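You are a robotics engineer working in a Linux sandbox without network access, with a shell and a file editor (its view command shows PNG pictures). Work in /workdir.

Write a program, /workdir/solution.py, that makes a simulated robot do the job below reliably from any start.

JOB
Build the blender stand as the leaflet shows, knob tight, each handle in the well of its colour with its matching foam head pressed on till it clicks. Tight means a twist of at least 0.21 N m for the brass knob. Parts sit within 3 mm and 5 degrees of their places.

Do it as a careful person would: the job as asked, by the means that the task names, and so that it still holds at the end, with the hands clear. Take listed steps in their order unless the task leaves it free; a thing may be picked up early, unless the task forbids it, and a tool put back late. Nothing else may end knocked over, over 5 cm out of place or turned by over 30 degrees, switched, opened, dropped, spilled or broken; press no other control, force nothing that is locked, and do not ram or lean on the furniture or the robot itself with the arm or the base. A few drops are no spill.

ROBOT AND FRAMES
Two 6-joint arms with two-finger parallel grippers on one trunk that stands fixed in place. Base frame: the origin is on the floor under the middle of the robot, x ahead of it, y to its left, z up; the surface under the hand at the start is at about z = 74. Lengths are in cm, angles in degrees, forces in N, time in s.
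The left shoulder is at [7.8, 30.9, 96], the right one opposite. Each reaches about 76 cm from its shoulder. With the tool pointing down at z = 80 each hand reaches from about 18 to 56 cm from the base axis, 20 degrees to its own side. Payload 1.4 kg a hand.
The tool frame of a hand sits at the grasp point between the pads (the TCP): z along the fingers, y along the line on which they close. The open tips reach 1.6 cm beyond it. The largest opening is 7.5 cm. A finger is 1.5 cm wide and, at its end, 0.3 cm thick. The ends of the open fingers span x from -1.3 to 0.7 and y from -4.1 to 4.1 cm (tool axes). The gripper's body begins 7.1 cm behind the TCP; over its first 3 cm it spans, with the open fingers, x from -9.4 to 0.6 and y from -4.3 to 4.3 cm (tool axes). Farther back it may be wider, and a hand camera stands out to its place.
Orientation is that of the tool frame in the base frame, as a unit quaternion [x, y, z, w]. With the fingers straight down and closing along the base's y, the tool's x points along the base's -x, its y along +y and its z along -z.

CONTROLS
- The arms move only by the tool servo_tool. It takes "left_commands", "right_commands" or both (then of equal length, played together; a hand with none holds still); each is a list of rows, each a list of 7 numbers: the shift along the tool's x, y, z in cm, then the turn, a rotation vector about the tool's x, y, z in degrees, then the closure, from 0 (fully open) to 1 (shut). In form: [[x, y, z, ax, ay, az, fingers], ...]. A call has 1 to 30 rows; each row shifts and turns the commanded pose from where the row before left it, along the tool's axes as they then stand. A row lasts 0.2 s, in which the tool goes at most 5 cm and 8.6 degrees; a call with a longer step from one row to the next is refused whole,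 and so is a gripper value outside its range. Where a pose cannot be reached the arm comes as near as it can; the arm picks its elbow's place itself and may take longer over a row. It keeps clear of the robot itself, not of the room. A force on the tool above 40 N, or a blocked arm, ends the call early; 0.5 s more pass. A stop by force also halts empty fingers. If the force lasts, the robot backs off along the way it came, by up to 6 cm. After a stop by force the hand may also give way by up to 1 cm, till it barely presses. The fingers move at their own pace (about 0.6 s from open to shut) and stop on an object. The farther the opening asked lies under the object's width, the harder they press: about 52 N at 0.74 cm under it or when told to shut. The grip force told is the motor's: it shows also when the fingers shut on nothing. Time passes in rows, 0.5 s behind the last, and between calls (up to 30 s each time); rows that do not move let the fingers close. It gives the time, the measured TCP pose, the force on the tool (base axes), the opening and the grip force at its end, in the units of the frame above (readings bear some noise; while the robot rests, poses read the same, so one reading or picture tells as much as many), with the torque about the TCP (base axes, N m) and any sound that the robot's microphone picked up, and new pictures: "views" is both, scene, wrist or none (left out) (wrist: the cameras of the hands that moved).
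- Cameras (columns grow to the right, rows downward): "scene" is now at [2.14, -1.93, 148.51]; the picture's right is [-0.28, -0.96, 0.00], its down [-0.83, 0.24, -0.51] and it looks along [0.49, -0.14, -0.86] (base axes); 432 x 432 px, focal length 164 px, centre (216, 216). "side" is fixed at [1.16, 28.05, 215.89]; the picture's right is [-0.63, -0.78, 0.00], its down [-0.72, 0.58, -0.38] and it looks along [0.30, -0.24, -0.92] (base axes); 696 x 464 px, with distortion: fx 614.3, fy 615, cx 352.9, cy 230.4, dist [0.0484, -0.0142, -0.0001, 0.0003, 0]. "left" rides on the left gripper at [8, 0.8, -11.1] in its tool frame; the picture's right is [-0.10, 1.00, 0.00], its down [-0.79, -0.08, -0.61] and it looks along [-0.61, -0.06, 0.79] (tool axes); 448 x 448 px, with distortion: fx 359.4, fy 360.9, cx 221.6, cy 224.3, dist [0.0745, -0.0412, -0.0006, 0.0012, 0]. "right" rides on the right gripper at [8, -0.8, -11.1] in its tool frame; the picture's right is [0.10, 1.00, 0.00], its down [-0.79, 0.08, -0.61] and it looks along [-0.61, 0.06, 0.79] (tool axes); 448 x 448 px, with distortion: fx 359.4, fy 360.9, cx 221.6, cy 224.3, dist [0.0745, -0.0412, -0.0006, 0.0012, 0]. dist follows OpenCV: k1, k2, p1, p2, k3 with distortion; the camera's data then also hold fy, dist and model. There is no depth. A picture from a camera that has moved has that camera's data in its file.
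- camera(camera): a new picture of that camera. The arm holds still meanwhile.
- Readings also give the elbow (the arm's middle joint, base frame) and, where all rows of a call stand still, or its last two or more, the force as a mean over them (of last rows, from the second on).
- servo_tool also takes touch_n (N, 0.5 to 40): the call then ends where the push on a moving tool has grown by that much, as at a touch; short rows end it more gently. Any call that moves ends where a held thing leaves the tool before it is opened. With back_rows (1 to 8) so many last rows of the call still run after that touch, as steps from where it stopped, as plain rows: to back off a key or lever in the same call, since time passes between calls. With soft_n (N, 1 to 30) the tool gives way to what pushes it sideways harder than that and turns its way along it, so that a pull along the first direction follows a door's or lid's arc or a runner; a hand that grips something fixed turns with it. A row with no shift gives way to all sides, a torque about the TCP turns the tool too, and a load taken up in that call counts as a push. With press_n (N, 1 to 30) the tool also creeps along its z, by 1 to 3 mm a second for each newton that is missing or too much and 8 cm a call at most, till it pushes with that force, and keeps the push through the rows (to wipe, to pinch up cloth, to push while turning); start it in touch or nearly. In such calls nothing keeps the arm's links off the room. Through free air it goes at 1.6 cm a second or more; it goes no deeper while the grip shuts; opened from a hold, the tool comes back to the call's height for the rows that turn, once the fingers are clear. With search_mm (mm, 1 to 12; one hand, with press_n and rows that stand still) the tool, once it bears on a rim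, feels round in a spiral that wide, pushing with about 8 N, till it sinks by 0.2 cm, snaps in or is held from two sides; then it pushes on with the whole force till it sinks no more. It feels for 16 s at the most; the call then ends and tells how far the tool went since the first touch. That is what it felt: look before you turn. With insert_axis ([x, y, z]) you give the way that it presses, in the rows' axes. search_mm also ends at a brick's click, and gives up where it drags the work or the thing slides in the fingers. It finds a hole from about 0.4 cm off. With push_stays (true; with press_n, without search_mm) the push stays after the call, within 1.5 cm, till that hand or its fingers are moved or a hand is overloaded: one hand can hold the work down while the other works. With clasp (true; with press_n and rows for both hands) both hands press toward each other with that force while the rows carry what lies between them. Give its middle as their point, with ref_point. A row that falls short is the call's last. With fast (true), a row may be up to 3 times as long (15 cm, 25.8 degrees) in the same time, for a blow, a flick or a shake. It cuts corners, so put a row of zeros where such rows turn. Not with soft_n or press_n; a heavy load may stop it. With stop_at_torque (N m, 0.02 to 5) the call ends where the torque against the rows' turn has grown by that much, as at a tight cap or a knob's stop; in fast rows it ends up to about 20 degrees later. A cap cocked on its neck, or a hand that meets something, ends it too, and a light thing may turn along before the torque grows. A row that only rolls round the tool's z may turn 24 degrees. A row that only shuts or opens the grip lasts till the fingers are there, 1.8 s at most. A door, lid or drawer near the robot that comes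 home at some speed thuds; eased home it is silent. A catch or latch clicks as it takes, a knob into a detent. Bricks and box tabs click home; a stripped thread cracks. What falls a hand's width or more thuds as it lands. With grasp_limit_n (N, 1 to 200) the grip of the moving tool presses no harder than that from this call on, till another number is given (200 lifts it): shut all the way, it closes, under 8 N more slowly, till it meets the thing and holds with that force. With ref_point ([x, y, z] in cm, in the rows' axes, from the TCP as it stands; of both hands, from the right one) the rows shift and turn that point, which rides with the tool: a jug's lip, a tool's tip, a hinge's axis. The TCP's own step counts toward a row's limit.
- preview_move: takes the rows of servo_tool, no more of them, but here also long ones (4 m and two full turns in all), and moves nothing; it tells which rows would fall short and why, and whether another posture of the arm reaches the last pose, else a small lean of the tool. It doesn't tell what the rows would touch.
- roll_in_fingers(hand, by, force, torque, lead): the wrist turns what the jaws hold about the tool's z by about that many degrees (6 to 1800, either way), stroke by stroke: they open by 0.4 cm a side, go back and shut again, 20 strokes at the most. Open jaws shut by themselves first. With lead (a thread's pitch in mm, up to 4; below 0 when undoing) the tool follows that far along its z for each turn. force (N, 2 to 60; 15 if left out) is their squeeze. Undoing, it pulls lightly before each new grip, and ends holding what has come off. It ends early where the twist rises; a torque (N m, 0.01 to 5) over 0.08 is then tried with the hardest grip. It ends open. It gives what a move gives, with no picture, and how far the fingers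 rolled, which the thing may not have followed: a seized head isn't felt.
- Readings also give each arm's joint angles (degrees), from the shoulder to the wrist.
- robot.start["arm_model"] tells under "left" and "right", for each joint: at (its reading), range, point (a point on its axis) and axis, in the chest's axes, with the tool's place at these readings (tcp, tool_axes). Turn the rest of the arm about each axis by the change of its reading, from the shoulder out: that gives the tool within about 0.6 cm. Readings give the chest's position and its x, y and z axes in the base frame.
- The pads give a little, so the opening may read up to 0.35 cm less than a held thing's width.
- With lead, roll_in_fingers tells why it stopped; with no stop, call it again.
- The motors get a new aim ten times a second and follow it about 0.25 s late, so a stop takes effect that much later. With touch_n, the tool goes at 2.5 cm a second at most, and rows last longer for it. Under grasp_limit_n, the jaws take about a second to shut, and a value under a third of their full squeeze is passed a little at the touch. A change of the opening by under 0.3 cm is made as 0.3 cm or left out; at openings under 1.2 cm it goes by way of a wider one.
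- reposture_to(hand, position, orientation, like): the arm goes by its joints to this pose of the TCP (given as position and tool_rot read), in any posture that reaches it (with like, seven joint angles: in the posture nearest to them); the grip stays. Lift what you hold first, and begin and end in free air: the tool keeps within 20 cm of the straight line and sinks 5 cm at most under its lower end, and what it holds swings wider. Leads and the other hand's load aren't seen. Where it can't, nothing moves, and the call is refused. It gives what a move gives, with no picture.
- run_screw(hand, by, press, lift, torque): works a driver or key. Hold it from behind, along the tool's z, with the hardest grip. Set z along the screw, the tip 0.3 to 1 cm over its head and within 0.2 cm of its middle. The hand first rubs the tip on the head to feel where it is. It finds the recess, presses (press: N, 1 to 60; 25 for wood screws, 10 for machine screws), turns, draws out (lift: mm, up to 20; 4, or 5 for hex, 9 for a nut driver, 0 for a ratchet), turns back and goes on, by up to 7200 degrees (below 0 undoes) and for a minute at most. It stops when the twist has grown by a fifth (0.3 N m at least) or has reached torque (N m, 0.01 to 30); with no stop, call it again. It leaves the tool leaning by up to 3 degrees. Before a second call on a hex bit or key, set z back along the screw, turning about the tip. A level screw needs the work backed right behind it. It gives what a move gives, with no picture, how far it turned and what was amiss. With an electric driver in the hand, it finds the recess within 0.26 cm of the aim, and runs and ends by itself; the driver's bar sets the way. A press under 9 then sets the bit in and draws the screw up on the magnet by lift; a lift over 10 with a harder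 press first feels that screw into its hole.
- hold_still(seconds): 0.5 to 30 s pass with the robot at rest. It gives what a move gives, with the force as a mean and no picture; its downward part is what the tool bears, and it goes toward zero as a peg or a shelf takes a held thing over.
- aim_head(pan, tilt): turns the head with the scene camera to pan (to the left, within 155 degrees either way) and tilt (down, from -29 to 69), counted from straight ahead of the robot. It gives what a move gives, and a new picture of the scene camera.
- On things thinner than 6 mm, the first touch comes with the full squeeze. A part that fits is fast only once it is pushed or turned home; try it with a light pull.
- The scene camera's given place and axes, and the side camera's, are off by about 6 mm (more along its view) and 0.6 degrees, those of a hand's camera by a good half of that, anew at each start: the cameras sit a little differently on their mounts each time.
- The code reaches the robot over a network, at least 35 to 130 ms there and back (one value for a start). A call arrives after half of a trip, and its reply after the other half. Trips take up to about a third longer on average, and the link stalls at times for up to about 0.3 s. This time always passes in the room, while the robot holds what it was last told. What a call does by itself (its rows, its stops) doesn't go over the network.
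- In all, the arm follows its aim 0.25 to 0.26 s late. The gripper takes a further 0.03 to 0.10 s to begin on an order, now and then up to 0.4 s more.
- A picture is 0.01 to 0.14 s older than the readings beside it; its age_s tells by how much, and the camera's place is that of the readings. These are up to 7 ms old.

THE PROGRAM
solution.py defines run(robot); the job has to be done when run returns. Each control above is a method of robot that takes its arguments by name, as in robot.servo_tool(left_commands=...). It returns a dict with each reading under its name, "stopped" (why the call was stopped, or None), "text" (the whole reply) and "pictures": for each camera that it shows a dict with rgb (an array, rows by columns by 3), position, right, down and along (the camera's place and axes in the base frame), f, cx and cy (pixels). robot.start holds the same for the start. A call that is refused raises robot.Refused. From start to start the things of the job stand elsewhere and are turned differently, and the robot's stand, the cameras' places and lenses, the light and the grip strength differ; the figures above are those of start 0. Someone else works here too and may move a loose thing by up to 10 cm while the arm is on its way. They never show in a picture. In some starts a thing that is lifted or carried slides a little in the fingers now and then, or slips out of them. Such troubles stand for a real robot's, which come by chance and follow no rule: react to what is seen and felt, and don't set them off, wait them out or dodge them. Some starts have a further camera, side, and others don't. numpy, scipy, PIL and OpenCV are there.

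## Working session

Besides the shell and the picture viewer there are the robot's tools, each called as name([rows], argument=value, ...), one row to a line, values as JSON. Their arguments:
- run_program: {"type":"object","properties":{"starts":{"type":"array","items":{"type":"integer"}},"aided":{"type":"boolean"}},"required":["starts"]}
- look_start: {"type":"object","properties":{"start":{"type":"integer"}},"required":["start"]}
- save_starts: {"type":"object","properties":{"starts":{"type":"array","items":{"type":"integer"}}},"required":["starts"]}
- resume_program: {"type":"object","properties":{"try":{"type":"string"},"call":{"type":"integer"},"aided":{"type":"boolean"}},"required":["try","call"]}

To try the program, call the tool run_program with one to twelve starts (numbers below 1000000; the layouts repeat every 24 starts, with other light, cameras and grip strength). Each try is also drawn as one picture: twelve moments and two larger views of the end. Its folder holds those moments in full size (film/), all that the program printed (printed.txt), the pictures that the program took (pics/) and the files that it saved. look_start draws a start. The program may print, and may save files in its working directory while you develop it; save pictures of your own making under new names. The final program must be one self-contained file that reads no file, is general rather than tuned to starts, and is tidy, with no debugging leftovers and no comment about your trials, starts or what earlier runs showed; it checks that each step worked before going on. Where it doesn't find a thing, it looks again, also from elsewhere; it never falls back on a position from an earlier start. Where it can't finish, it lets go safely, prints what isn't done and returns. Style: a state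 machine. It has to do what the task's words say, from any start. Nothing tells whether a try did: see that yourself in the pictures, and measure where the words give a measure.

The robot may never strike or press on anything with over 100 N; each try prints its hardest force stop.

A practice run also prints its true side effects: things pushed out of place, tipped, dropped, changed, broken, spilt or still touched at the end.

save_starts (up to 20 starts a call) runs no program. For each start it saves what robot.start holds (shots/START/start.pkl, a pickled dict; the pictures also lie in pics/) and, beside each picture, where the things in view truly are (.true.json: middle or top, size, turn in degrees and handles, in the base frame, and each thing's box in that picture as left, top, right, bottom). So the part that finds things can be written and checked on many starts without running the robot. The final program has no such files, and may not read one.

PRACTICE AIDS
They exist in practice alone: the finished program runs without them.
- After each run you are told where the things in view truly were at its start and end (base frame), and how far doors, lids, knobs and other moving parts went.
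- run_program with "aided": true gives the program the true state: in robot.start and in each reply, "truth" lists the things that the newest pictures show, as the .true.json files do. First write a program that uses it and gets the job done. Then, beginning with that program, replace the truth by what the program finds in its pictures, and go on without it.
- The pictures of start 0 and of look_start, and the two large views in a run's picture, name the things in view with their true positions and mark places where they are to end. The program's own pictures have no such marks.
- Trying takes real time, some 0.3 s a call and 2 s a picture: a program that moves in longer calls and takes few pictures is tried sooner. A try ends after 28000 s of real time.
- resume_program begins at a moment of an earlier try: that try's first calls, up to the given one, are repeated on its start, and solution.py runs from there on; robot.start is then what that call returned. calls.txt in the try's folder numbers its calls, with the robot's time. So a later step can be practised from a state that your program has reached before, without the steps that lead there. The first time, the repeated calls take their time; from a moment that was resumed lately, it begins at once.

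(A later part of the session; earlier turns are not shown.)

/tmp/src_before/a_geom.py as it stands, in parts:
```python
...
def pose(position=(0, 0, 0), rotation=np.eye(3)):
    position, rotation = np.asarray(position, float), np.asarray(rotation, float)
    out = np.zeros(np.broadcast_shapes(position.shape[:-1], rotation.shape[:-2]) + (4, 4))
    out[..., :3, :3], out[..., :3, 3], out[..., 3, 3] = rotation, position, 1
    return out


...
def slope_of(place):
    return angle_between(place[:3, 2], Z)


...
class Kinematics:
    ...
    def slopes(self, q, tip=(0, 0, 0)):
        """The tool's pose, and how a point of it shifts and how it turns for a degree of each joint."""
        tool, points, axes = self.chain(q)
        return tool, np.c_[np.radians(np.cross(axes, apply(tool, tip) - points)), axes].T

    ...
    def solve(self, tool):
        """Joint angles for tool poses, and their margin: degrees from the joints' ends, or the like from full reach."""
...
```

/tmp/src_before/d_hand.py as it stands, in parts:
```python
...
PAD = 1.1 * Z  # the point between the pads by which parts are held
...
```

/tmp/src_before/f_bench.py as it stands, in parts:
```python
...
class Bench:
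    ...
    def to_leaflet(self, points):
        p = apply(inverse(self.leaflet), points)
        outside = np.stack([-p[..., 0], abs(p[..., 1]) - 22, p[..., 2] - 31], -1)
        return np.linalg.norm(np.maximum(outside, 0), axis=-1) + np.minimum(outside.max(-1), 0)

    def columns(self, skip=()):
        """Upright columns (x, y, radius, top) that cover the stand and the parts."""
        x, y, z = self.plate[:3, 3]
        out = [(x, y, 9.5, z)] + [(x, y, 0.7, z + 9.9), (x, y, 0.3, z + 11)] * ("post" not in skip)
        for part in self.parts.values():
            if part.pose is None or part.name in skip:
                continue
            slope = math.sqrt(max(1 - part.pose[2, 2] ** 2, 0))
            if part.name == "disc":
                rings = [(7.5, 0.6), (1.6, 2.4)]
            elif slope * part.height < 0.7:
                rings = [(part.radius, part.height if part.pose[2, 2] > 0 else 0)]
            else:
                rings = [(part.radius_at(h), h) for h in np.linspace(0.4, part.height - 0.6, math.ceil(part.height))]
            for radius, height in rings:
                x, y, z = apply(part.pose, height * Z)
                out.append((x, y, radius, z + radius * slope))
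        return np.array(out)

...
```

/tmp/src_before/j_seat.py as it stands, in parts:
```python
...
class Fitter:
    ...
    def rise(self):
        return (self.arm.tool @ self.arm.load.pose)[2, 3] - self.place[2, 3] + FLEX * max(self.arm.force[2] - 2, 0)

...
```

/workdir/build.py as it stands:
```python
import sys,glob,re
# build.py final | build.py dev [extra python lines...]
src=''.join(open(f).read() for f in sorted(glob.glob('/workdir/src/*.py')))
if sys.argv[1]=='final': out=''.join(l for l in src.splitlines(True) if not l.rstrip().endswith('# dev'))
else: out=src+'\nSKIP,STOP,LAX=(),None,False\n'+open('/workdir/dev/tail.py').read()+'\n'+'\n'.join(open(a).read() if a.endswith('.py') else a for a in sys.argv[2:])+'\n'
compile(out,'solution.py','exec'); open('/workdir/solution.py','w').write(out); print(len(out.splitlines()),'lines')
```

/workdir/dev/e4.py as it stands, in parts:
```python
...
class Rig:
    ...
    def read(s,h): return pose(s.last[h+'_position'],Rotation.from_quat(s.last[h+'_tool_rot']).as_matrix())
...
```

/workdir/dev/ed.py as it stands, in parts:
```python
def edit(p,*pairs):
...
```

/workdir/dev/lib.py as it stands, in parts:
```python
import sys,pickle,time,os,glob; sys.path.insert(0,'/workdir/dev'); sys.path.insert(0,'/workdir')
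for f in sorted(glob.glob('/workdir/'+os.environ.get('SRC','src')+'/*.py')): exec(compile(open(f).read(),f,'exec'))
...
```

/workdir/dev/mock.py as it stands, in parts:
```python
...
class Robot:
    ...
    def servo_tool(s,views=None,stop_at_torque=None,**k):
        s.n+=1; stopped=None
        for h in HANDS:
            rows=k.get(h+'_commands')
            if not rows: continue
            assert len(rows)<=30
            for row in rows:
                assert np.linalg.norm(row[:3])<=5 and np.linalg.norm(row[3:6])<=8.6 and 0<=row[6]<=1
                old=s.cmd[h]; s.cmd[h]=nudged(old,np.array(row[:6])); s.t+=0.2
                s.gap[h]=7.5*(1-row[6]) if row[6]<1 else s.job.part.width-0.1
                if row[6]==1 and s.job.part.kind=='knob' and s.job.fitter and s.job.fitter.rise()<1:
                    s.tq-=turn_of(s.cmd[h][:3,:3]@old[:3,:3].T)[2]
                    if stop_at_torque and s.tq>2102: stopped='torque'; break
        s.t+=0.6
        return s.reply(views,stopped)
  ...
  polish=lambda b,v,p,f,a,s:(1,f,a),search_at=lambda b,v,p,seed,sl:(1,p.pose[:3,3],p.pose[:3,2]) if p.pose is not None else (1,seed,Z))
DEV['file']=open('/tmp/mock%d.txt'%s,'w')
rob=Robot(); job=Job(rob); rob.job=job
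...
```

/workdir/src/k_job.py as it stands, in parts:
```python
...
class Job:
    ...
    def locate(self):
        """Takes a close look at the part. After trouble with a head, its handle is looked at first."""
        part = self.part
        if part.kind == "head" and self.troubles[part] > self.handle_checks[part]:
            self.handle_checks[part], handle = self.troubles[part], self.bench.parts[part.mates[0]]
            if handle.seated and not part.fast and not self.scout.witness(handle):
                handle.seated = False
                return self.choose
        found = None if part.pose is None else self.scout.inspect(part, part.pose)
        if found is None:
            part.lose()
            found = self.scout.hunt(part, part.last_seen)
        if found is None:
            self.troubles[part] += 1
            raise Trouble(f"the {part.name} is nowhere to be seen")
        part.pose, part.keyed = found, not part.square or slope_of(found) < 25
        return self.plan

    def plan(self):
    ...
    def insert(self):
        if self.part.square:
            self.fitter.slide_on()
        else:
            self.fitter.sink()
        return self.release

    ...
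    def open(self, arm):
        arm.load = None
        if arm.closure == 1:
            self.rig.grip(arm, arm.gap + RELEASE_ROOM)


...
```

```bash
cd /workdir && grep -n "turner\|stroke\|wring" /tmp/mock16.txt | cut -c1-220 | awk 'NR<=4 || (NR>20 && NR<50)'
```

```text
251:   0   turner 40.00 -45.00
252:   0   stroke 44.98 False twist 0.08 F [0.00 0.00 32.34] miss [1.11 -1.05 -0.94 2.24 4.30 -1.84] gap 2.86
253:   0   stroke 130.26 False twist 0.08 F [0.00 0.00 32.60] miss [1.04 -0.97 -0.91 2.10 4.14 -1.73] gap 2.86
254:   0   stroke 215.53 False twist 0.08 F [0.00 0.00 33.00] miss [0.99 -0.93 -0.90 2.00 4.03 -1.65] gap 2.86
271:   0   stroke 1664.72 False twist 0.08 F [0.00 0.00 74.05] miss [0.74 -0.95 -1.22 1.97 3.99 -1.63] gap 2.86
272:   0   stroke 1749.97 False twist 0.08 F [0.00 0.00 78.61] miss [0.74 -0.96 -1.24 1.99 4.01 -1.64] gap 2.86
273:   0   stroke 1835.21 False twist 0.08 F [0.00 0.00 83.42] miss [0.73 -0.97 -1.27 2.01 4.03 -1.65] gap 2.86
274:   0   stroke 1920.45 False twist 0.08 F [0.00 0.00 87.68] miss [0.74 -1.02 -1.31 2.09 4.12 -1.72] gap 2.86
275:   0   stroke 2005.70 False twist 0.08 F [0.00 0.00 88.59] miss [0.73 -1.03 -1.33 2.11 4.14 -1.74] gap 2.86
276:   0   stroke 2090.94 False twist 0.08 F [0.00 0.00 89.31] miss [0.72 -1.03 -1.36 2.12 4.15 -1.75] gap 2.86
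277:   0   stroke 2176.19 False twist 0.08 F [0.00 0.00 89.95] miss [0.71 -1.04 -1.38 2.13 4.16 -1.75] gap 2.86
278:   0   stroke 2261.43 False twist 0.08 F [0.00 0.00 90.55] miss [0.70 -1.04 -1.40 2.14 4.17 -1.76] gap 2.86
279:   0   stroke 2346.67 False twist 0.08 F [0.00 0.00 91.12] miss [0.69 -1.05 -1.42 2.14 4.18 -1.76] gap 2.86
280:   0   stroke 2431.92 False twist 0.08 F [0.00 0.00 91.69] miss [0.67 -1.05 -1.44 2.15 4.18 -1.77] gap 2.86
281:   0   stroke 2517.16 False twist 0.08 F [0.00 0.00 92.25] miss [0.66 -1.06 -1.46 2.15 4.19 -1.77] gap 2.86
282:   0   stroke 2602.40 False twist 0.08 F [0.00 0.00 92.81] miss [0.65 -1.06 -1.48 2.16 4.20 -1.78] gap 2.86
283:   0   stroke 2687.65 False twist 0.08 F [0.00 0.00 93.37] miss [0.64 -1.07 -1.50 2.16 4.20 -1.78] gap 2.86
284:   0   stroke 2772.89 False twist 0.08 F [0.00 0.00 93.93] miss [0.62 -1.07 -1.52 2.17 4.21 -1.79] gap 2.86
285:   0   stroke 2858.14 False twist 0.08 F [0.00 0.00 94.50] miss [0.61 -1.07 -1.54 2.18 4.22 -1.79] gap 2.86
286:   0   stroke 2943.38 False twist 0.08 F [0.00 0.00 95.07] miss [0.60 -1.08 -1.56 2.18 4.22 -1.80] gap 2.86
287:   0   stroke 3028.62 False twist 0.08 F [0.00 0.00 95.64] miss [0.59 -1.08 -1.58 2.19 4.23 -1.80] gap 2.86
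288:   0   stroke 3113.87 False twist 0.08 F [0.00 0.00 96.21] miss [0.57 -1.09 -1.60 2.19 4.24 -1.81] gap 2.86
289:   0   stroke 3199.11 False twist 0.08 F [0.00 0.00 96.78] miss [0.56 -1.09 -1.62 2.20 4.24 -1.81] gap 2.86
290:   0   stroke 3284.35 False twist 0.08 F [0.00 0.00 97.36] miss [0.55 -1.10 -1.64 2.21 4.25 -1.82] gap 2.86
291:   0   stroke 3369.60 False twist 0.08 F [0.00 0.00 97.94] miss [0.54 -1.10 -1.66 2.21 4.26 -1.82] gap 2.86
292:   0   stroke 3454.84 False twist 0.08 F [0.00 0.00 98.52] miss [0.52 -1.10 -1.68 2.22 4.27 -1.83] gap 2.86
293:   0   stroke 3540.09 False twist 0.08 F [0.00 0.00 99.10] miss [0.51 -1.11 -1.71 2.23 4.27 -1.83] gap 2.86
294:   0   stroke 3625.33 False twist 0.08 F [0.00 0.00 99.68] miss [0.50 -1.11 -1.73 2.23 4.28 -1.84] gap 2.86
295:   0   stroke 3710.57 False twist 0.08 F [0.00 0.00 100.27] miss [0.49 -1.12 -1.75 2.24 4.29 -1.84] gap 2.86
296:   0   stroke 3795.82 False twist 0.08 F [0.00 0.00 100.86] miss [0.47 -1.12 -1.77 2.25 4.30 -1.85] gap 2.86
297:   0   stroke 3881.06 False twist 0.08 F [0.00 0.00 101.45] miss [0.46 -1.13 -1.79 2.25 4.30 -1.85] gap 2.86
298:   0   stroke 3966.30 False twist 0.08 F [0.00 0.00 102.04] miss [0.45 -1.13 -1.81 2.26 4.31 -1.86] gap 2.86
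316:   0   turner 40.00 -45.00
```

```bash
cd /workdir && cat > /tmp/e3.py <<'EOF'
import sys; sys.path.insert(0,'/workdir/dev')
from ed import edit
edit('f_bench.py',
'''    def columns(self, skip=()):
''','''    def allow_for(self, part):
        """A part may lean on the leaflet, but can't lie within it."""
        self.leaflet = self.leaflet @ pose(np.clip(part.width / 2 - self.to_leaflet(part.middle), 0, 2) * X)

    def columns(self, skip=()):
''')
edit('k_job.py',
'''        part.pose, part.keyed = found, not part.square or slope_of(found) < 25
''','''        part.pose, part.keyed = found, not part.square or slope_of(found) < 25
        self.bench.allow_for(part)
''')
s=open('/workdir/dev/mock.py').read()
s=s.replace("DEV['file']=","Arm.push=lambda a,f,q: np.linalg.solve(a.kinematics.slopes(q,PAD)[1],[0,0,-f/17,0,0,0])\nDEV['file']=")
s=s.replace("s.job.fitter.rise()<1:","s.job.fitter.rise()<2:")
open('/workdir/dev/mock.py','w').write(s)
EOF
python /tmp/e3.py; cd dev;  (timeout 570 python mock.py 11 0 > /tmp/o11.txt 2>&1 &  timeout 570 python mock.py 16 0 > /tmp/o16.txt 2>&1; wait); tail /tmp/o11.txt /tmp/o16.txt; grep -v "  to \|sight\|press\|handle\b.*1.0 200" /tmp/mock11.txt | head -50 | cut -c1-200
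```

```text
==> /tmp/o11.txt <==
The stand is built.
sim 1801.8000000001368 calls 1101 cpu 37.39767646789551

==> /tmp/o16.txt <==
The stand is built.
sim 1910.6000000001509 calls 1185 cpu 41.700674295425415
   0 -- survey 
   0 plate [51.00 -2.00 76.60] 0.00 0 [[0.00 0.00 0.00 0.00 0.00 0.00] [0.00 0.00 0.00 0.00 0.00 0.00]]
   0 shut in [yellow head]
   0 -- choose 
   0 -- locate yellow head
   0 inspect yellow head [67.96 -6.67 76.34] slope 173.00 yaw 31.89 share 1.00 200 like 1.00 [173.00 173.00 173.00] [2.00 2.00 2.00]
   0 -- plan yellow head
   0 -- approach yellow head
   0 pick right cost 24.85 angles [19.82 67.89 64.21 -5.24 -5.82 -12.74] tilt 53.36
   0 hover [0.00 0.00 0.00] share 1.00 200
   0 -- descend yellow head
   0 -- grasp yellow head
   0 grasp: miss [0.10 0.02 -0.01 -0.16 0.17 -0.06] gap 2.69 of 2.79 force [0.00 0.00 1.50] moved [0.00 0.00 0.00 0.00 0.00 0.00] sag [0.01 -0.27 0.12 0.34 0.16 0.17]
   0 -- heft yellow head
   0 held [0.00 0.00 0.00 0.00 0.00 0.00] share 1.00 200 gap 2.69
   0 -- carry yellow head
   0 put False [33.00 -22.90 76.24] slope 90.00 angles [-12.17 34.26 131.56 22.55 -33.94 75.24] tilt 34.83
   0 -- set_down yellow head
   0 -- choose yellow head
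   0 -- locate spacer
   0 inspect spacer [57.30 29.80 74.80] slope 0.00 yaw 0.00 share 1.00 200 like 1.00 [0.00 0.00 0.00] [2.00 2.00 2.00]
   0 -- plan spacer
   0 -- approach spacer
   0 pick left cost 0.66 angles [3.33 42.59 100.72 -0.93 14.75 18.28] tilt 40.00
   0 hover [0.00 0.00 0.00] share 1.00 200
   0 -- descend spacer
   0 -- grasp spacer
   0 grasp: miss [-0.01 0.00 -0.01 0.13 0.04 0.05] gap 2.70 of 2.80 force [0.00 0.00 1.50] moved [0.00 0.00 0.00 0.00 0.00 0.00] sag [-0.02 -0.28 0.01 0.34 -0.16 -0.17]
   0 -- heft spacer
   0 held [0.00 0.00 0.00 0.00 0.00 0.00] share 1.00 200 gap 2.70
   0 -- carry spacer
   0 put True [51.00 -2.00 76.60] slope 0.00 angles [-38.04 46.90 87.78 6.74 -11.62 -14.05] tilt 40.04
   0 -- align spacer
   0 observer 75.19 [-15.88 -20.69 6.99]
   0 -- insert spacer
   0 -- release spacer
   0 -- check spacer
   0 check spacer [0.00 0.00 0.00] slope 0.00 yaw 0.00 share 1.00 200 sz 0.01 [0.10 0.10]
   0 -- choose spacer
   0 -- locate disc
   0 inspect disc [54.50 -25.50 74.80] slope 0.00 yaw 0.00 share 1.00 200 like 1.00 [0.00 0.00 0.00] [2.00 2.00 2.00]
   0 -- plan disc
   0 -- approach disc
   0 pick right cost 0.11 angles [3.62 42.47 97.21 11.34 -8.10 -14.28] tilt 30.00
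   0 hover [0.00 0.00 0.00] share 1.00 200
   0 -- descend disc
   0 -- grasp disc
   0 grasp: miss [-0.00 -0.00 -0.00 -0.05 0.07 -0.06] gap 3.10 of 3.20 force [0.00 0.00 1.50] moved [0.00 0.00 0.00 0.00 0.00 0.00] sag [-0.02 -0.29 0.01 0.34 0.25 0.30]
   0 -- heft disc
   0 held [0.00 0.00 0.00 0.00 0.00 0.00] share 1.00 200 gap 3.10
```

```bash
cd /workdir && cp -r src src019 && python build.py dev && free -m
```

```text
2537 lines
               total        used        free      shared  buff/cache   available
Mem:            3984         368        3507          13         336        3616
Swap:              0           0           0
```

run_program(starts=[48,49,50,51,52,58,59,60,62,64,65,70])

```text
start 48: the program ran to its end; ended at 2553 s after 1289 calls; force stops 0; side effects: none; picture: runs/019_start48/film.png
truly, at the start (base frame, cm): thick spacer middle [58.0, 12.4, 76.5], turned -167.0 degrees; holed disc middle [53.6, -33.3, 76.0], turned -173.0 degrees; slim sleeve middle [62.0, 22.0, 75.1], turned 93.0 degrees; red blender handle middle [44.9, 9.5, 79.0], turned -31.0 degrees; orange blender handle middle [46.1, 16.8, 79.0], turned 43.0 degrees; yellow blender handle middle [33.4, 6.9, 79.0], turned -60.0 degrees; green blender handle middle [47.5, -20.9, 79.0], turned -90.0 degrees; teal blender handle middle [37.1, 24.4, 79.0], turned -38.0 degrees; blue blender handle middle [46.3, 5.0, 79.0], turned 1.0 degrees; purple blender handle middle [27.2, 16.8, 79.0], turned 7.0 degrees; pink blender handle middle [54.8, 21.2, 79.0], turned 71.0 degrees; brass knob middle [53.0, 8.0, 75.8], turned -90.0 degrees; red foam head middle [33.3, -14.9, 75.9], turned 134.0 degrees; orange foam head middle [25.4, -32.4, 75.9],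 turned 83.0 degrees; yellow foam head middle [24.1, 11.0, 75.6], turned 77.0 degrees; green foam head middle [52.0, -20.6, 75.9], turned -126.0 degrees
truly, at the end (base frame, cm): thick spacer middle [46.0, -7.1, 78.3], turned 180.0 degrees; holed disc middle [46.0, -7.0, 81.2], turned 179.0 degrees; slim sleeve middle [46.0, -7.0, 84.4], turned 90.0 degrees; red blender handle middle [39.8, -7.0, 80.2], turned -50.0 degrees; orange blender handle middle [41.5, -11.3, 80.2], turned 19.0 degrees; yellow blender handle middle [45.9, -13.2, 80.2], turned -99.0 degrees; green blender handle middle [50.3, -11.5, 80.2], turned -115.0 degrees; teal blender handle middle [52.2, -7.1, 80.2], turned -19.0 degrees; blue blender handle middle [50.4, -2.7, 80.2], turned -19.0 degrees; purple blender handle middle [46.1, -0.8, 80.2], turned -9.0 degrees; pink blender handle middle [41.6, -2.6, 80.2], turned 36.0 degrees; brass knob middle [46.0, -7.0, 87.4], turned -170.0 degrees; red foam head middle [39.8, -7.0, 84.9], turned 125.0 degrees; orange foam head middle [41.5, -11.3, 85.0], turned 110.0 degrees; yellow foam head middle [45.9, -13.2, 85.0], turned -70.0 degrees; green foam head middle [50.3, -11.5, 85.1], turned -104.0 degrees

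start 49: the program ran to its end; ended at 2699 s after 1440 calls; force stops 1, the hardest at 40 N; side effects: none; picture: runs/019_start49/film.png
truly, at the start (base frame, cm): thick spacer middle [59.5, 19.1, 76.5], turned -87.0 degrees; holed disc middle [59.5, -30.5, 76.0], turned -90.0 degrees; slim sleeve middle [65.7, 16.1, 76.8], turned 81.0 degrees; red blender handle middle [70.0, 17.8, 78.2], turned 7.0 degrees; orange blender handle middle [36.8, 23.7, 79.0], turned 54.0 degrees; yellow blender handle middle [58.3, 5.6, 79.0], turned -91.0 degrees; green blender handle middle [36.9, 2.5, 79.0], turned -41.0 degrees; teal blender handle middle [45.7, 18.8, 79.0], turned -41.0 degrees; blue blender handle middle [38.9, -4.6, 79.0], turned 153.0 degrees; purple blender handle middle [47.1, 10.1, 79.0], turned 36.0 degrees; pink blender handle middle [64.2, 21.6, 79.0], turned 135.0 degrees; brass knob middle [63.0, 8.0, 75.8], turned -90.0 degrees; red foam head middle [39.1, -12.7, 75.9], turned 176.0 degrees; orange foam head middle [58.2, -47.0, 75.4], turned 177.0 degrees; yellow foam head middle [37.9, -30.9, 75.9], turned -137.0 degrees; green foam head middle [35.1, -24.9, 75.9], turned -53.0 degrees
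truly, at the end (base frame, cm): thick spacer middle [56.1, -6.8, 78.3], turned -90.0 degrees; holed disc middle [56.1, -6.8, 81.2], turned -91.0 degrees; slim sleeve middle [56.1, -6.8, 84.4], turned -1.0 degrees; red blender handle middle [49.8, -6.8, 80.2], turned -11.0 degrees; orange blender handle middle [51.7, -11.1, 80.2], turned 25.0 degrees; yellow blender handle middle [56.0, -13.0, 80.2], turned -115.0 degrees; green blender handle middle [60.4, -11.2, 80.2], turned -33.0 degrees; teal blender handle middle [62.2, -6.8, 80.2], turned -11.0 degrees; blue blender handle middle [60.4, -2.4, 80.2], turned 144.0 degrees; purple blender handle middle [56.0, -0.5, 80.2], turned 33.0 degrees; pink blender handle middle [51.6, -2.4, 80.2], turned 100.0 degrees; brass knob middle [56.0, -6.8, 87.4], turned -58.0 degrees; red foam head middle [49.8, -6.8, 85.0], turned -178.0 degrees; orange foam head middle [51.7, -11.1, 85.0], turned 77.0 degrees; yellow foam head middle [56.0, -13.0, 85.1], turned -118.0 degrees; green foam head middle [60.4, -11.2, 85.0], turned -41.0 degrees

start 50: the program ran to its end; ended at 2328 s after 1261 calls; force stops 0; side effects: none; picture: runs/019_start50/film.png
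truly, at the start (base frame, cm): thick spacer middle [49.0, 29.8, 76.5], turned -143.0 degrees; holed disc middle [54.5, -25.5, 76.0], turned -90.0 degrees; slim sleeve middle [34.6, 34.5, 75.1], turned -7.0 degrees; red blender handle middle [30.6, 12.6, 79.0], turned 78.0 degrees; orange blender handle middle [32.8, 25.2, 79.0], turned 47.0 degrees; yellow blender handle middle [34.8, 9.4, 79.0], turned -171.0 degrees; green blender handle middle [61.7, 15.2, 79.0], turned 175.0 degrees; teal blender handle middle [40.7, 25.0, 79.0], turned 3.0 degrees; blue blender handle middle [42.2, 12.1, 79.0], turned 82.0 degrees; purple blender handle middle [42.9, 18.6, 79.0], turned -39.0 degrees; pink blender handle middle [51.4, 22.3, 79.0], turned 42.0 degrees; brass knob middle [51.8, 13.2, 75.8], turned -107.0 degrees; red foam head middle [54.3, -14.7, 75.9], turned -22.0 degrees; orange foam head middle [52.5, -37.2, 75.6], turned 114.0 degrees; yellow foam head middle [30.1, -18.9, 75.9], turned -166.0 degrees; green foam head middle [44.6, -36.8, 75.7], turned 99.0 degrees
truly, at the end (base frame, cm): thick spacer middle [51.0, -1.9, 78.3], turned -178.0 degrees; holed disc middle [51.0, -1.9, 81.2], turned -91.0 degrees; slim sleeve middle [51.0, -2.0, 84.4], turned 178.0 degrees; red blender handle middle [44.8, -1.8, 80.2], turned 80.0 degrees; orange blender handle middle [46.5, -6.2, 80.2], turned 23.0 degrees; yellow blender handle middle [50.8, -8.1, 80.2], turned 147.0 degrees; green blender handle middle [55.3, -6.4, 80.2], turned -174.0 degrees; teal blender handle middle [57.2, -2.1, 80.2], turned -63.0 degrees; blue blender handle middle [55.4, 2.4, 80.2], turned 66.0 degrees; purple blender handle middle [51.1, 4.3, 80.2], turned -54.0 degrees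; pink blender handle middle [46.7, 2.5, 80.3], turned 21.0 degrees; brass knob middle [51.0, -1.9, 87.4], turned -131.0 degrees; red foam head middle [44.9, -1.8, 85.1], turned 25.0 degrees; orange foam head middle [46.6, -6.2, 85.1], turned -177.0 degrees; yellow foam head middle [50.9, -8.1, 85.0], turned 174.0 degrees; green foam head middle [55.3, -6.4, 85.1], turned -167.0 degrees

start 51: the program ran to its end; ended at 2861 s after 1526 calls; force stops 1, the hardest at 42 N; side effects: none; picture: runs/019_start51/film.png
truly, at the start (base frame, cm): thick spacer middle [53.4, 20.2, 76.5], turned 153.0 degrees; holed disc middle [54.8, -41.1, 76.0], turned -176.0 degrees; slim sleeve middle [31.8, 0.0, 76.8], turned -103.0 degrees; red blender handle middle [36.3, 26.7, 79.0], turned 131.0 degrees; orange blender handle middle [31.4, -5.7, 79.0], turned 161.0 degrees; yellow blender handle middle [40.8, 8.7, 79.0], turned 110.0 degrees; green blender handle middle [63.3, 10.3, 79.0], turned -4.0 degrees; teal blender handle middle [31.9, 8.7, 79.0], turned -177.0 degrees; blue blender handle middle [49.3, 8.9, 79.0], turned 39.0 degrees; purple blender handle middle [42.8, 18.9, 79.0], turned 87.0 degrees; pink blender handle middle [48.1, 13.8, 79.0], turned 16.0 degrees; brass knob middle [36.6, 2.1, 75.8], turned 75.0 degrees; red foam head middle [57.7, -22.6, 75.9], turned 8.0 degrees; orange foam head middle [40.5, -37.5, 75.9], turned -90.0 degrees; yellow foam head middle [38.5, -26.4, 75.9], turned 173.0 degrees; green foam head middle [42.0, -22.2, 75.9], turned 1.0 degrees
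truly, at the end (base frame, cm): thick spacer middle [51.2, -6.8, 78.3], turned -179.0 degrees; holed disc middle [51.2, -6.8, 81.2], turned -89.0 degrees; slim sleeve middle [51.2, -6.8, 84.4], turned -90.0 degrees; red blender handle middle [45.0, -7.0, 80.2], turned 102.0 degrees; orange blender handle middle [46.9, -11.3, 80.2], turned 147.0 degrees; yellow blender handle middle [51.3, -13.0, 80.2], turned 112.0 degrees; green blender handle middle [55.6, -11.0, 80.2], turned 33.0 degrees; teal blender handle middle [57.4, -6.7, 80.2], turned 173.0 degrees; blue blender handle middle [55.4, -2.3, 80.2], turned 49.0 degrees; purple blender handle middle [51.0, -0.6, 80.2], turned 72.0 degrees; pink blender handle middle [46.7, -2.6, 80.2], turned -10.0 degrees; brass knob middle [51.2, -6.8, 87.4], turned 26.0 degrees; red foam head middle [45.1, -7.0, 85.0], turned 19.0 degrees; orange foam head middle [46.9, -11.3, 85.0], turned -55.0 degrees; yellow foam head middle [51.4, -13.0, 85.0], turned -156.0 degrees; green foam head middle [55.7, -11.0, 85.1], turned 35.0 degrees

start 52: the program ran to its end; ended at 2307 s after 1158 calls; force stops 0; side effects: none; picture: runs/019_start52/film.png
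truly, at the start (base frame, cm): thick spacer middle [58.5, 18.7, 76.5], turned -147.0 degrees; holed disc middle [49.5, -30.5, 76.0], turned -90.0 degrees; slim sleeve middle [52.0, 23.5, 76.8], turned -166.0 degrees; red blender handle middle [24.0, 16.2, 78.2], turned 155.0 degrees; orange blender handle middle [42.2, 12.9, 79.0], turned 18.0 degrees; yellow blender handle middle [30.5, 7.2, 79.0], turned -90.0 degrees; green blender handle middle [35.3, 12.6, 79.0], turned 99.0 degrees; teal blender handle middle [27.1, 31.3, 75.1], turned -13.0 degrees; blue blender handle middle [37.8, 8.3, 79.0], turned 96.0 degrees; purple blender handle middle [25.3, 10.4, 79.0], turned -48.0 degrees; pink blender handle middle [40.0, 23.7, 79.0], turned -90.0 degrees; brass knob middle [49.9, 5.7, 75.8], turned -74.0 degrees; red foam head middle [38.7, -40.0, 75.9], turned 60.0 degrees; orange foam head middle [26.5, -23.9, 75.9], turned -85.0 degrees; yellow foam head middle [38.5, -32.2, 75.9], turned 63.0 degrees; green foam head middle [42.6, -19.7, 75.9], turned 29.0 degrees
truly, at the end (base frame, cm): thick spacer middle [46.0, -7.0, 78.3], turned -180.0 degrees; holed disc middle [46.0, -7.0, 81.2], turned -91.0 degrees; slim sleeve middle [46.0, -7.0, 84.4], turned 178.0 degrees; red blender handle middle [39.8, -6.9, 80.2], turned 100.0 degrees; orange blender handle middle [41.5, -11.3, 80.2], turned -12.0 degrees; yellow blender handle middle [45.9, -13.2, 80.2], turned -128.0 degrees; green blender handle middle [50.3, -11.5, 80.2], turned 92.0 degrees; teal blender handle middle [52.2, -7.1, 80.2], turned 124.0 degrees; blue blender handle middle [50.4, -2.6, 80.2], turned 53.0 degrees; purple blender handle middle [46.1, -0.9, 80.2], turned -57.0 degrees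; pink blender handle middle [41.6, -2.6, 80.2], turned -117.0 degrees; brass knob middle [46.0, -7.0, 87.4], turned -113.0 degrees; red foam head middle [39.8, -6.9, 85.0], turned 148.0 degrees; orange foam head middle [41.5, -11.3, 85.0], turned -58.0 degrees; yellow foam head middle [45.9, -13.2, 85.1], turned 87.0 degrees; green foam head middle [50.4, -11.4, 85.1], turned 72.0 degrees

start 58: the program ran to its end; ended at 2880 s after 1496 calls; force stops 0; side effects: none; picture: runs/019_start58/film.png
truly, at the start (base frame, cm): thick spacer middle [53.2, 26.4, 76.5], turned -90.0 degrees; holed disc middle [51.8, -11.7, 76.0], turned 88.0 degrees; slim sleeve middle [30.8, 32.2, 76.8], turned 44.0 degrees; red blender handle middle [38.5, 47.5, 75.1], turned 60.0 degrees; orange blender handle middle [63.6, 33.5, 79.0], turned -116.0 degrees; yellow blender handle middle [35.5, 22.2, 79.0], turned -90.0 degrees; green blender handle middle [61.2, 22.0, 79.0], turned 102.0 degrees; teal blender handle middle [53.2, 37.9, 79.0], turned 34.0 degrees; blue blender handle middle [45.0, 22.2, 79.0], turned -90.0 degrees; purple blender handle middle [33.4, 9.3, 79.0], turned 109.0 degrees; pink blender handle middle [47.5, 39.7, 79.0], turned -56.0 degrees; brass knob middle [53.4, 21.7, 75.8], turned -1.0 degrees; red foam head middle [31.2, 17.5, 75.9], turned 164.0 degrees; orange foam head middle [36.1, 2.2, 75.9], turned -12.0 degrees; yellow foam head middle [38.7, -16.1, 75.9], turned 142.0 degrees; green foam head middle [49.8, -22.8, 75.9], turned -137.0 degrees
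truly, at the end (base frame, cm): thick spacer middle [51.1, 8.2, 78.3], turned -92.0 degrees; holed disc middle [51.1, 8.3, 81.2], turned 88.0 degrees; slim sleeve middle [51.1, 8.3, 84.4], turned -1.0 degrees; orange blender handle middle [46.5, 4.0, 80.3], turned -156.0 degrees; yellow blender handle middle [50.9, 2.1, 80.3], turned -170.0 degrees; green blender handle middle [55.3, 3.6, 80.2], turned 91.0 degrees; teal blender handle middle [57.3, 8.0, 80.2], turned -1.0 degrees; blue blender handle middle [55.6, 12.5, 80.2], turned -135.0 degrees; purple blender handle middle [51.3, 14.4, 80.2], turned 128.0 degrees; pink blender handle middle [46.8, 12.9, 80.2], turned -95.0 degrees; brass knob middle [51.0, 8.2, 87.4], turned -24.0 degrees; red foam head middle [45.0, 8.4, 85.0], turned -172.0 degrees; orange foam head middle [46.5, 4.0, 85.1], turned -10.0 degrees; yellow foam head middle [51.8, 2.8, 85.4], turned 57.0 degrees; green foam head middle [55.3, 3.6, 85.0], turned -109.0 degrees; teal foam head middle [57.3, 8.0, 85.0], turned 125.0 degrees

start 59: the program ran to its end; ended at 2396 s after 1228 calls; force stops 0; side effects: none; picture: runs/019_start59/film.png
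truly, at the start (base frame, cm): thick spacer middle [57.3, 29.8, 76.5], turned -84.0 degrees; holed disc middle [54.5, -25.5, 76.0], turned -90.0 degrees; slim sleeve middle [63.7, 9.7, 76.8], turned 17.0 degrees; red blender handle middle [32.0, 22.5, 79.0], turned 110.0 degrees; orange blender handle middle [49.4, 24.6, 79.0], turned 28.0 degrees; yellow blender handle middle [41.9, 13.1, 79.0], turned -100.0 degrees; green blender handle middle [29.0, 28.7, 78.2], turned -61.0 degrees; teal blender handle middle [59.4, 19.9, 79.0], turned -99.0 degrees; blue blender handle middle [34.0, 7.3, 79.0], turned -90.0 degrees; purple blender handle middle [52.8, 19.4, 79.0], turned -45.0 degrees; pink blender handle middle [30.3, 2.9, 79.0], turned -124.0 degrees; brass knob middle [53.1, 13.0, 75.8], turned 38.0 degrees; red foam head middle [39.7, -15.6, 75.9], turned -114.0 degrees; orange foam head middle [48.7, -37.2, 75.6], turned -78.0 degrees; yellow foam head middle [68.0, -6.8, 75.2], turned -74.0 degrees; green foam head middle [38.1, -20.8, 75.9], turned -109.0 degrees
truly, at the end (base frame, cm): thick spacer middle [51.1, -1.9, 78.3], turned -90.0 degrees; holed disc middle [51.0, -2.0, 81.2], turned -90.0 degrees; slim sleeve middle [51.1, -2.0, 84.4], turned -2.0 degrees; red blender handle middle [44.8, -2.0, 80.2], turned 87.0 degrees; orange blender handle middle [46.6, -6.4, 80.2], turned -13.0 degrees; yellow blender handle middle [51.0, -8.2, 80.2], turned -146.0 degrees; green blender handle middle [55.3, -6.4, 80.2], turned -80.0 degrees; teal blender handle middle [57.2, -2.0, 80.2], turned -168.0 degrees; blue blender handle middle [55.4, 2.4, 80.2], turned -100.0 degrees; purple blender handle middle [51.0, 4.3, 80.2], turned -74.0 degrees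; pink blender handle middle [46.6, 2.4, 80.2], turned -106.0 degrees; brass knob middle [51.0, -2.0, 87.4], turned 25.0 degrees; red foam head middle [44.8, -2.0, 85.0], turned -72.0 degrees; orange foam head middle [46.6, -6.4, 85.0], turned -6.0 degrees; yellow foam head middle [51.0, -8.2, 85.0], turned 159.0 degrees; green foam head middle [55.3, -6.4, 85.0], turned -94.0 degrees

start 60: the program ran to its end; ended at 2256 s after 1170 calls; force stops 0; side effects: none; picture: runs/019_start60/film.png
truly, at the start (base frame, cm): thick spacer middle [46.9, 30.7, 76.5], turned 61.0 degrees; holed disc middle [51.1, -18.7, 76.0], turned -43.0 degrees; slim sleeve middle [25.2, 15.7, 76.8], turned -142.0 degrees; red blender handle middle [35.7, 34.8, 79.0], turned -46.0 degrees; orange blender handle middle [58.4, 27.5, 79.0], turned -140.0 degrees; yellow blender handle middle [53.3, 15.2, 79.0], turned -93.0 degrees; green blender handle middle [62.3, 21.1, 77.5], turned 126.0 degrees; teal blender handle middle [51.8, 25.6, 79.0], turned 15.0 degrees; blue blender handle middle [30.3, 4.7, 79.0], turned 49.0 degrees; purple blender handle middle [25.7, 22.6, 79.0], turned 147.0 degrees; pink blender handle middle [25.8, 32.4, 79.0], turned -121.0 degrees; brass knob middle [48.0, 15.4, 75.8], turned -170.0 degrees; red foam head middle [29.2, -8.2, 75.9], turned 1.0 degrees; orange foam head middle [34.3, -32.0, 75.6], turned -56.0 degrees; yellow foam head middle [36.2, -21.4, 75.9], turned 94.0 degrees; green foam head middle [30.7, -19.0, 75.9], turned -116.0 degrees
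truly, at the end (base frame, cm): thick spacer middle [46.0, 3.0, 78.3], turned 0.0 degrees; holed disc middle [46.0, 3.0, 81.2], turned -1.0 degrees; slim sleeve middle [46.1, 3.0, 84.4], turned 179.0 degrees; red blender handle middle [39.8, 3.1, 80.2], turned -87.0 degrees; orange blender handle middle [41.6, -1.3, 80.2], turned -170.0 degrees; yellow blender handle middle [45.9, -3.2, 80.2], turned -140.0 degrees; green blender handle middle [50.3, -1.4, 80.2], turned 175.0 degrees; teal blender handle middle [52.2, 3.0, 80.2], turned 2.0 degrees; blue blender handle middle [50.5, 7.4, 80.2], turned 41.0 degrees; purple blender handle middle [46.0, 9.2, 80.2], turned 115.0 degrees; pink blender handle middle [41.7, 7.5, 80.2], turned -114.0 degrees; brass knob middle [46.0, 3.0, 87.4], turned -166.0 degrees; red foam head middle [39.9, 3.2, 85.1], turned 18.0 degrees; orange foam head middle [41.6, -1.3, 85.0], turned 4.0 degrees; yellow foam head middle [46.0, -3.2, 85.1], turned 75.0 degrees; green foam head middle [50.4, -1.4, 85.1], turned -126.0 degrees

start 62: the program ran to its end; ended at 948 s after 516 calls; force stops 0; side effects: none; picture: runs/019_start62/film.png
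truly, at the start (base frame, cm): thick spacer middle [41.7, 20.6, 76.5], turned -33.0 degrees; holed disc middle [56.8, -22.4, 76.0], turned -74.0 degrees; slim sleeve middle [66.2, 2.8, 75.1], turned -76.0 degrees; red blender handle middle [52.4, 25.9, 79.0], turned -9.0 degrees; orange blender handle middle [30.8, 19.4, 79.0], turned -72.0 degrees; yellow blender handle middle [35.1, 6.9, 79.0], turned -48.0 degrees; green blender handle middle [41.4, 29.8, 79.0], turned 27.0 degrees; teal blender handle middle [64.9, 10.0, 78.2], turned -55.0 degrees; blue blender handle middle [47.1, 12.5, 79.0], turned 64.0 degrees; purple blender handle middle [47.4, 27.3, 79.0], turned 139.0 degrees; pink blender handle middle [51.5, 19.8, 79.0], turned 66.0 degrees; brass knob middle [53.4, 14.1, 75.8], turned -158.0 degrees; red foam head middle [33.3, -5.9, 75.9], turned -96.0 degrees; orange foam head middle [50.9, -36.7, 75.7], turned 178.0 degrees; yellow foam head middle [55.5, -35.6, 75.9], turned 136.0 degrees; green foam head middle [36.2, -19.3, 75.9], turned -176.0 degrees
truly, at the end (base frame, cm): thick spacer middle [51.0, -1.9, 78.3], turned -89.0 degrees; holed disc middle [51.0, -2.0, 81.2], turned -90.0 degrees; slim sleeve middle [66.2, 3.2, 75.1], turned -76.0 degrees; red blender handle middle [52.4, 25.9, 79.0], turned -9.0 degrees; orange blender handle middle [30.8, 19.4, 79.0], turned -72.0 degrees; yellow blender handle middle [35.1, 6.9, 79.0], turned -48.0 degrees; green blender handle middle [41.4, 29.8, 79.0], turned 27.0 degrees; teal blender handle middle [64.9, 10.0, 78.2], turned -55.0 degrees; blue blender handle middle [47.1, 12.5, 79.0], turned 64.0 degrees; purple blender handle middle [47.4, 27.3, 79.0], turned 139.0 degrees;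 pink blender handle middle [51.5, 19.8, 79.0], turned 66.0 degrees; brass knob middle [53.4, 14.1, 75.8], turned -158.0 degrees; red foam head middle [33.3, -5.9, 75.9], turned -96.0 degrees; orange foam head middle [50.9, -36.7, 75.7], turned 178.0 degrees; yellow foam head middle [55.5, -35.6, 75.9], turned 136.0 degrees; green foam head middle [36.2, -19.3, 75.9], turned -176.0 degrees

start 64: the program ran to its end; ended at 2780 s after 1409 calls; force stops 0; side effects: none; picture: runs/019_start64/film.png
truly, at the start (base frame, cm): thick spacer middle [40.3, 24.5, 76.5], turned -46.0 degrees; holed disc middle [68.0, -20.4, 76.0], turned -80.0 degrees; slim sleeve middle [73.1, 23.3, 76.8], turned -176.0 degrees; red blender handle middle [75.0, 32.3, 78.2], turned 166.0 degrees; orange blender handle middle [41.6, 12.4, 79.0], turned 102.0 degrees; yellow blender handle middle [62.6, 21.5, 79.0], turned 26.0 degrees; green blender handle middle [45.2, 1.7, 79.0], turned 69.0 degrees; teal blender handle middle [70.3, 32.1, 79.0], turned 117.0 degrees; blue blender handle middle [44.2, 17.5, 79.0], turned 171.0 degrees; purple blender handle middle [50.8, 31.4, 79.0], turned 7.0 degrees; pink blender handle middle [59.9, 36.0, 79.0], turned 155.0 degrees; brass knob middle [68.0, 23.0, 75.8], turned -90.0 degrees; red foam head middle [40.4, 2.1, 75.9], turned 81.0 degrees; orange foam head middle [73.9, -4.0, 75.9], turned 92.0 degrees; yellow foam head middle [51.7, -5.4, 75.9], turned -126.0 degrees; green foam head middle [50.1, -11.6, 75.9], turned -38.0 degrees
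truly, at the end (base frame, cm): holed disc middle [61.1, 8.0, 81.2], turned -91.0 degrees; slim sleeve middle [61.1, 8.0, 84.4], turned 179.0 degrees; red blender handle middle [54.8, 8.1, 80.2], turned 135.0 degrees; orange blender handle middle [56.7, 3.6, 80.2], turned 97.0 degrees; yellow blender handle middle [61.0, 1.8, 80.2], turned 31.0 degrees; green blender handle middle [65.4, 3.6, 80.2], turned 61.0 degrees; teal blender handle middle [67.2, 8.0, 80.2], turned -4.0 degrees; blue blender handle middle [65.5, 12.4, 80.2], turned 143.0 degrees; purple blender handle middle [61.1, 14.2, 80.2], turned -14.0 degrees; pink blender handle middle [56.7, 12.5, 80.2], turned 132.0 degrees; brass knob middle [61.1, 8.0, 87.4], turned -128.0 degrees; red foam head middle [54.9, 8.1, 85.0], turned 100.0 degrees; orange foam head middle [72.0, -3.9, 75.9], turned 95.0 degrees; yellow foam head middle [61.0, 1.8, 85.0], turned -120.0 degrees; green foam head middle [65.4, 3.6, 85.0], turned -68.0 degrees; teal foam head middle [67.2, 8.0, 85.0], turned 27.0 degrees

start 65: the program ran to its end; ended at 2699 s after 1425 calls; force stops 0; side effects: none; picture: runs/019_start65/film.png
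truly, at the start (base frame, cm): thick spacer middle [50.4, 13.2, 76.5], turned -156.0 degrees; holed disc middle [51.6, -46.2, 76.0], turned 92.0 degrees; slim sleeve middle [61.1, 2.9, 76.1], turned -160.0 degrees; red blender handle middle [25.5, 0.6, 79.0], turned -53.0 degrees; orange blender handle middle [57.9, 16.9, 79.0], turned -151.0 degrees; yellow blender handle middle [30.5, 2.2, 79.0], turned -90.0 degrees; green blender handle middle [26.2, -8.6, 79.0], turned 12.0 degrees; teal blender handle middle [37.5, 17.5, 79.0], turned 44.0 degrees; blue blender handle middle [29.7, -14.0, 79.0], turned 11.0 degrees; purple blender handle middle [47.8, 6.9, 79.0], turned -118.0 degrees; pink blender handle middle [45.4, 17.5, 79.0], turned 70.0 degrees; brass knob middle [53.0, 3.0, 75.8], turned -90.0 degrees; red foam head middle [31.5, -35.8, 75.9], turned 17.0 degrees; orange foam head middle [40.1, -47.2, 75.6], turned 105.0 degrees; yellow foam head middle [57.6, -30.7, 75.9], turned 175.0 degrees; green foam head middle [45.8, -30.0, 75.9], turned 134.0 degrees
truly, at the end (base frame, cm): thick spacer middle [45.9, -12.0, 78.3], turned 91.0 degrees; holed disc middle [45.9, -11.9, 81.2], turned 178.0 degrees; slim sleeve middle [46.0, -11.9, 84.4], turned 178.0 degrees; red blender handle middle [39.7, -11.8, 80.2], turned -91.0 degrees; orange blender handle middle [41.4, -16.3, 80.2], turned -176.0 degrees; green blender handle middle [50.2, -16.4, 80.2], turned -32.0 degrees; teal blender handle middle [52.1, -12.1, 80.2], turned 10.0 degrees; blue blender handle middle [50.4, -7.7, 80.2], turned -6.0 degrees; purple blender handle middle [46.0, -5.8, 80.2], turned -127.0 degrees; pink blender handle middle [41.6, -7.5, 80.2], turned 32.0 degrees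; brass knob middle [45.9, -11.9, 87.4], turned -110.0 degrees; red foam head middle [39.8, -11.8, 85.0], turned 120.0 degrees; orange foam head middle [41.4, -16.3, 85.1], turned 175.0 degrees; yellow foam head middle [45.8, -18.2, 85.1], turned -169.0 degrees; green foam head middle [50.2, -16.4, 85.0], turned 170.0 degrees; teal foam head middle [52.1, -12.1, 85.0], turned 140.0 degrees

start 70: the program ran to its end; ended at 2375 s after 1249 calls; force stops 0; side effects: none; picture: runs/019_start70/film.png
truly, at the start (base frame, cm): thick spacer middle [37.0, 15.2, 76.5], turned -141.0 degrees; holed disc middle [60.7, -37.2, 76.0], turned 94.0 degrees; slim sleeve middle [57.4, 14.2, 76.8], turned 61.0 degrees; red blender handle middle [45.5, 6.3, 79.0], turned 46.0 degrees; orange blender handle middle [35.7, 9.7, 79.0], turned 39.0 degrees; yellow blender handle middle [40.3, -8.4, 79.0], turned -60.0 degrees; green blender handle middle [46.9, 16.1, 79.0], turned -159.0 degrees; teal blender handle middle [36.2, 22.9, 78.2], turned 11.0 degrees; blue blender handle middle [50.0, 2.2, 79.0], turned -90.0 degrees; purple blender handle middle [34.0, 4.8, 78.2], turned -33.0 degrees; pink blender handle middle [69.9, 6.4, 78.2], turned 55.0 degrees; brass knob middle [63.0, 3.0, 75.8], turned -90.0 degrees; red foam head middle [33.7, -6.6, 75.5], turned -15.0 degrees; orange foam head middle [35.6, -47.3, 75.5], turned -104.0 degrees; yellow foam head middle [68.6, -12.7, 75.9], turned -112.0 degrees; green foam head middle [33.7, -18.3, 75.6], turned -86.0 degrees
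truly, at the end (base frame, cm): thick spacer middle [56.0, -12.1, 78.3], turned -179.0 degrees; holed disc middle [56.0, -12.0, 81.2], turned 89.0 degrees; slim sleeve middle [56.0, -12.1, 84.4], turned 88.0 degrees; red blender handle middle [49.7, -11.9, 80.2], turned 22.0 degrees; orange blender handle middle [51.4, -16.4, 80.2], turned 9.0 degrees; yellow blender handle middle [55.8, -18.3, 80.2], turned -80.0 degrees; green blender handle middle [60.2, -16.5, 80.2], turned -173.0 degrees; teal blender handle middle [62.1, -12.2, 80.2], turned 18.0 degrees; blue blender handle middle [60.3, -7.8, 80.2], turned -80.0 degrees; purple blender handle middle [56.0, -5.9, 80.2], turned -82.0 degrees; pink blender handle middle [51.6, -7.6, 80.2], turned 32.0 degrees; brass knob middle [56.0, -12.1, 87.4], turned -96.0 degrees; red foam head middle [49.7, -11.9, 85.1], turned 11.0 degrees; orange foam head middle [51.5, -16.3, 85.0], turned -40.0 degrees; yellow foam head middle [55.8, -18.3, 85.1], turned -109.0 degrees; green foam head middle [60.2, -16.5, 85.0], turned -97.0 degrees
```

```bash
cd /workdir && for d in runs/019_*; do echo "== $d"; cat $d/printed.txt | cut -c1-200 | tail -25; done
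```

```text
== runs/019_start48
== runs/019_start49
== runs/019_start50
== runs/019_start51
== runs/019_start52
== runs/019_start58
== runs/019_start59
== runs/019_start60
== runs/019_start62
== runs/019_start64
== runs/019_start65
== runs/019_start70
```

```bash
cd /workdir && ls runs/019_start48 | head; cat lg.sh; cat dev/sum.py; for d in runs/019_*; do echo "== $d"; grep -n "PRINT\|CRASH\|Trouble\|Not done\|built" $d/log.txt | cut -c1-220 | tail -25; done
```

```text
calls.txt
film
film.png
log.pkl
log.txt
pics
printed.txt
solution.py
#!/bin/bash
# lg.sh RUN first last [all]
awk -v a=$2 -v b=$3 '$1>=a && $1<=b' runs/$1/log.txt | grep -v "TEXT None \[stops so far[^]]*\]$" | if [ -z "$4" ]; then grep -v "^ *[0-9]* *to \|-- \|^ *[0-9]* found"; else cat; fi | cut -c1-${W:-190}
import sys,re
# sum.py RUN... : one line for each pick
for run in sys.argv[1:]:
    print('==',run); line=''; name=''
    for l in open('/workdir/runs/%s/log.txt'%run):
        w=l.split()
        if len(w)<2: continue
        if w[1]=='--': name=' '.join(w[3:])
        if w[1]=='pick': print(line); line='%4s %-13s %s c%.1f t%.0f'%(w[0],name,w[2][0],float(w[4]),float(w[-1]))
        elif w[1]=='hover': line+=' hv%.1f'%max(abs(float(x)) for x in re.search(r'\[(.*?)\]',l).group(1).split())
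        elif w[1]=='grasp:': line+=' ms%.1f'%max(abs(float(x)) for x in re.search(r'\[(.*?)\]',l).group(1).split()[:3])
        elif w[1]=='held': line+=' hd%.1f/%s'%(max(abs(float(x)) for x in re.search(r'\[(.*?)\]',l).group(1).split()[:3]),w[w.index('share')+1][1:])
        elif w[1]=='put': line+=' %s t%.0f'%('put' if w[2]=='True' else 'ASIDE',float(w[-1]))
        elif w[1]=='sight:': line+=' s%s'%w[w.index('share')+1][1:4]
        elif w[1]=='PECK': line+=' P'+w[2]
        elif w[1]=='stand': line+=' MV(%s)'%','.join('%.1f'%float(x) for i,x in enumerate(re.search(r'\[(.*?)\]',l).group(1).split()) if i in (0,1,5))
        elif 'heard' in l: line+=' '+re.search(r'heard: ([^\]]*)',l).group(1).split()[0].upper()
        elif w[1]=='check': line+=' ck%s/%s'%(re.search(r'\[(.*?)\]',l).group(1).split()[2],w[w.index('share')+1][1:])
        elif w[1]=='PRINT': line+=' !!'+' '.join(w[2:]).replace('Trouble: ','')[:45]
        elif w[1]=='CRASH': line+=' CRASH'
        elif w[1]=='cpu': line+='\n'+l
    print(line)
== runs/019_start48
235: 274 PRINT Trouble: the knob isn't where it was.
1106:1289 PRINT The stand is built.
== runs/019_start49
696: 967 PRINT Trouble: the left arm was stopped (stopped in row 2 (left hand): the force on the tool passed its limit at 40 N (the readings are from after the stop); the commanded pose is now the measured one).
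901:1178 PRINT Trouble: the orange head isn't in the hand as it should be.
906:1180 PRINT Trouble: the orange head isn't in the hand as it should be.
1114:1440 PRINT The stand is built.
== runs/019_start50
88: 120 PRINT Trouble: the disc isn't where it was.
1047:1261 PRINT The stand is built.
== runs/019_start51
698: 879 PRINT Trouble: the teal head isn't in the hand as it should be.
860:1017 PRINT Trouble: the teal head doesn't go into its place.
869:1023 PRINT Trouble: the left arm was stopped (stopped in row 4 (left hand): the force on the tool passed its limit at 42 N (the readings are from after the stop); the commanded pose is now the measured one).
1236:1409 PRINT Trouble: the teal handle or the stand has shifted.
1353:1526 PRINT The stand is built.
== runs/019_start52
985:1158 PRINT The stand is built.
== runs/019_start58
912:1102 PRINT Trouble: the right arm was stopped (stopped in row 3 (right hand): the held thing left the tool; the commanded pose is now the measured one).
947:1150 PRINT Trouble: the yellow handle isn't in the hand as it should be.
952:1152 PRINT Trouble: the yellow handle isn't in the hand as it should be.
1051:1292 PRINT Trouble: the yellow head is nowhere to be seen.
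1207:1452 PRINT Trouble: the yellow handle isn't where it was.
1217:1461 PRINT Trouble: the yellow handle isn't where it was.
1230:1476 PRINT Trouble: the fingers missed the yellow handle.
1240:1486 PRINT Trouble: the yellow handle isn't where it was.
1250:1495 PRINT Trouble: the yellow handle isn't where it was.
1255:1496 PRINT Not done: yellow handle, yellow head.
== runs/019_start59
1052:1228 PRINT The stand is built.
== runs/019_start60
978:1170 PRINT The stand is built.
== runs/019_start62
253: 444 PRINT Trouble: the sleeve is nowhere to be seen.
265: 459 PRINT Trouble: no way to take the sleeve.
285: 515 PRINT Trouble: no way to take the sleeve.
290: 516 PRINT Not done: sleeve, knob, teal handle, blue handle, purple handle, pink handle, red handle, orange handle, yellow handle, green handle, teal head, blue head, purple head, pink head, red head, orange head, ye
== runs/019_start64
949:1199 PRINT Trouble: the purple head or the stand has shifted.
1137:1409 PRINT Not done: orange head.
== runs/019_start65
1068:1425 PRINT The stand is built.
== runs/019_start70
772: 958 PRINT Trouble: the purple head isn't where it was.
1073:1249 PRINT The stand is built.
```

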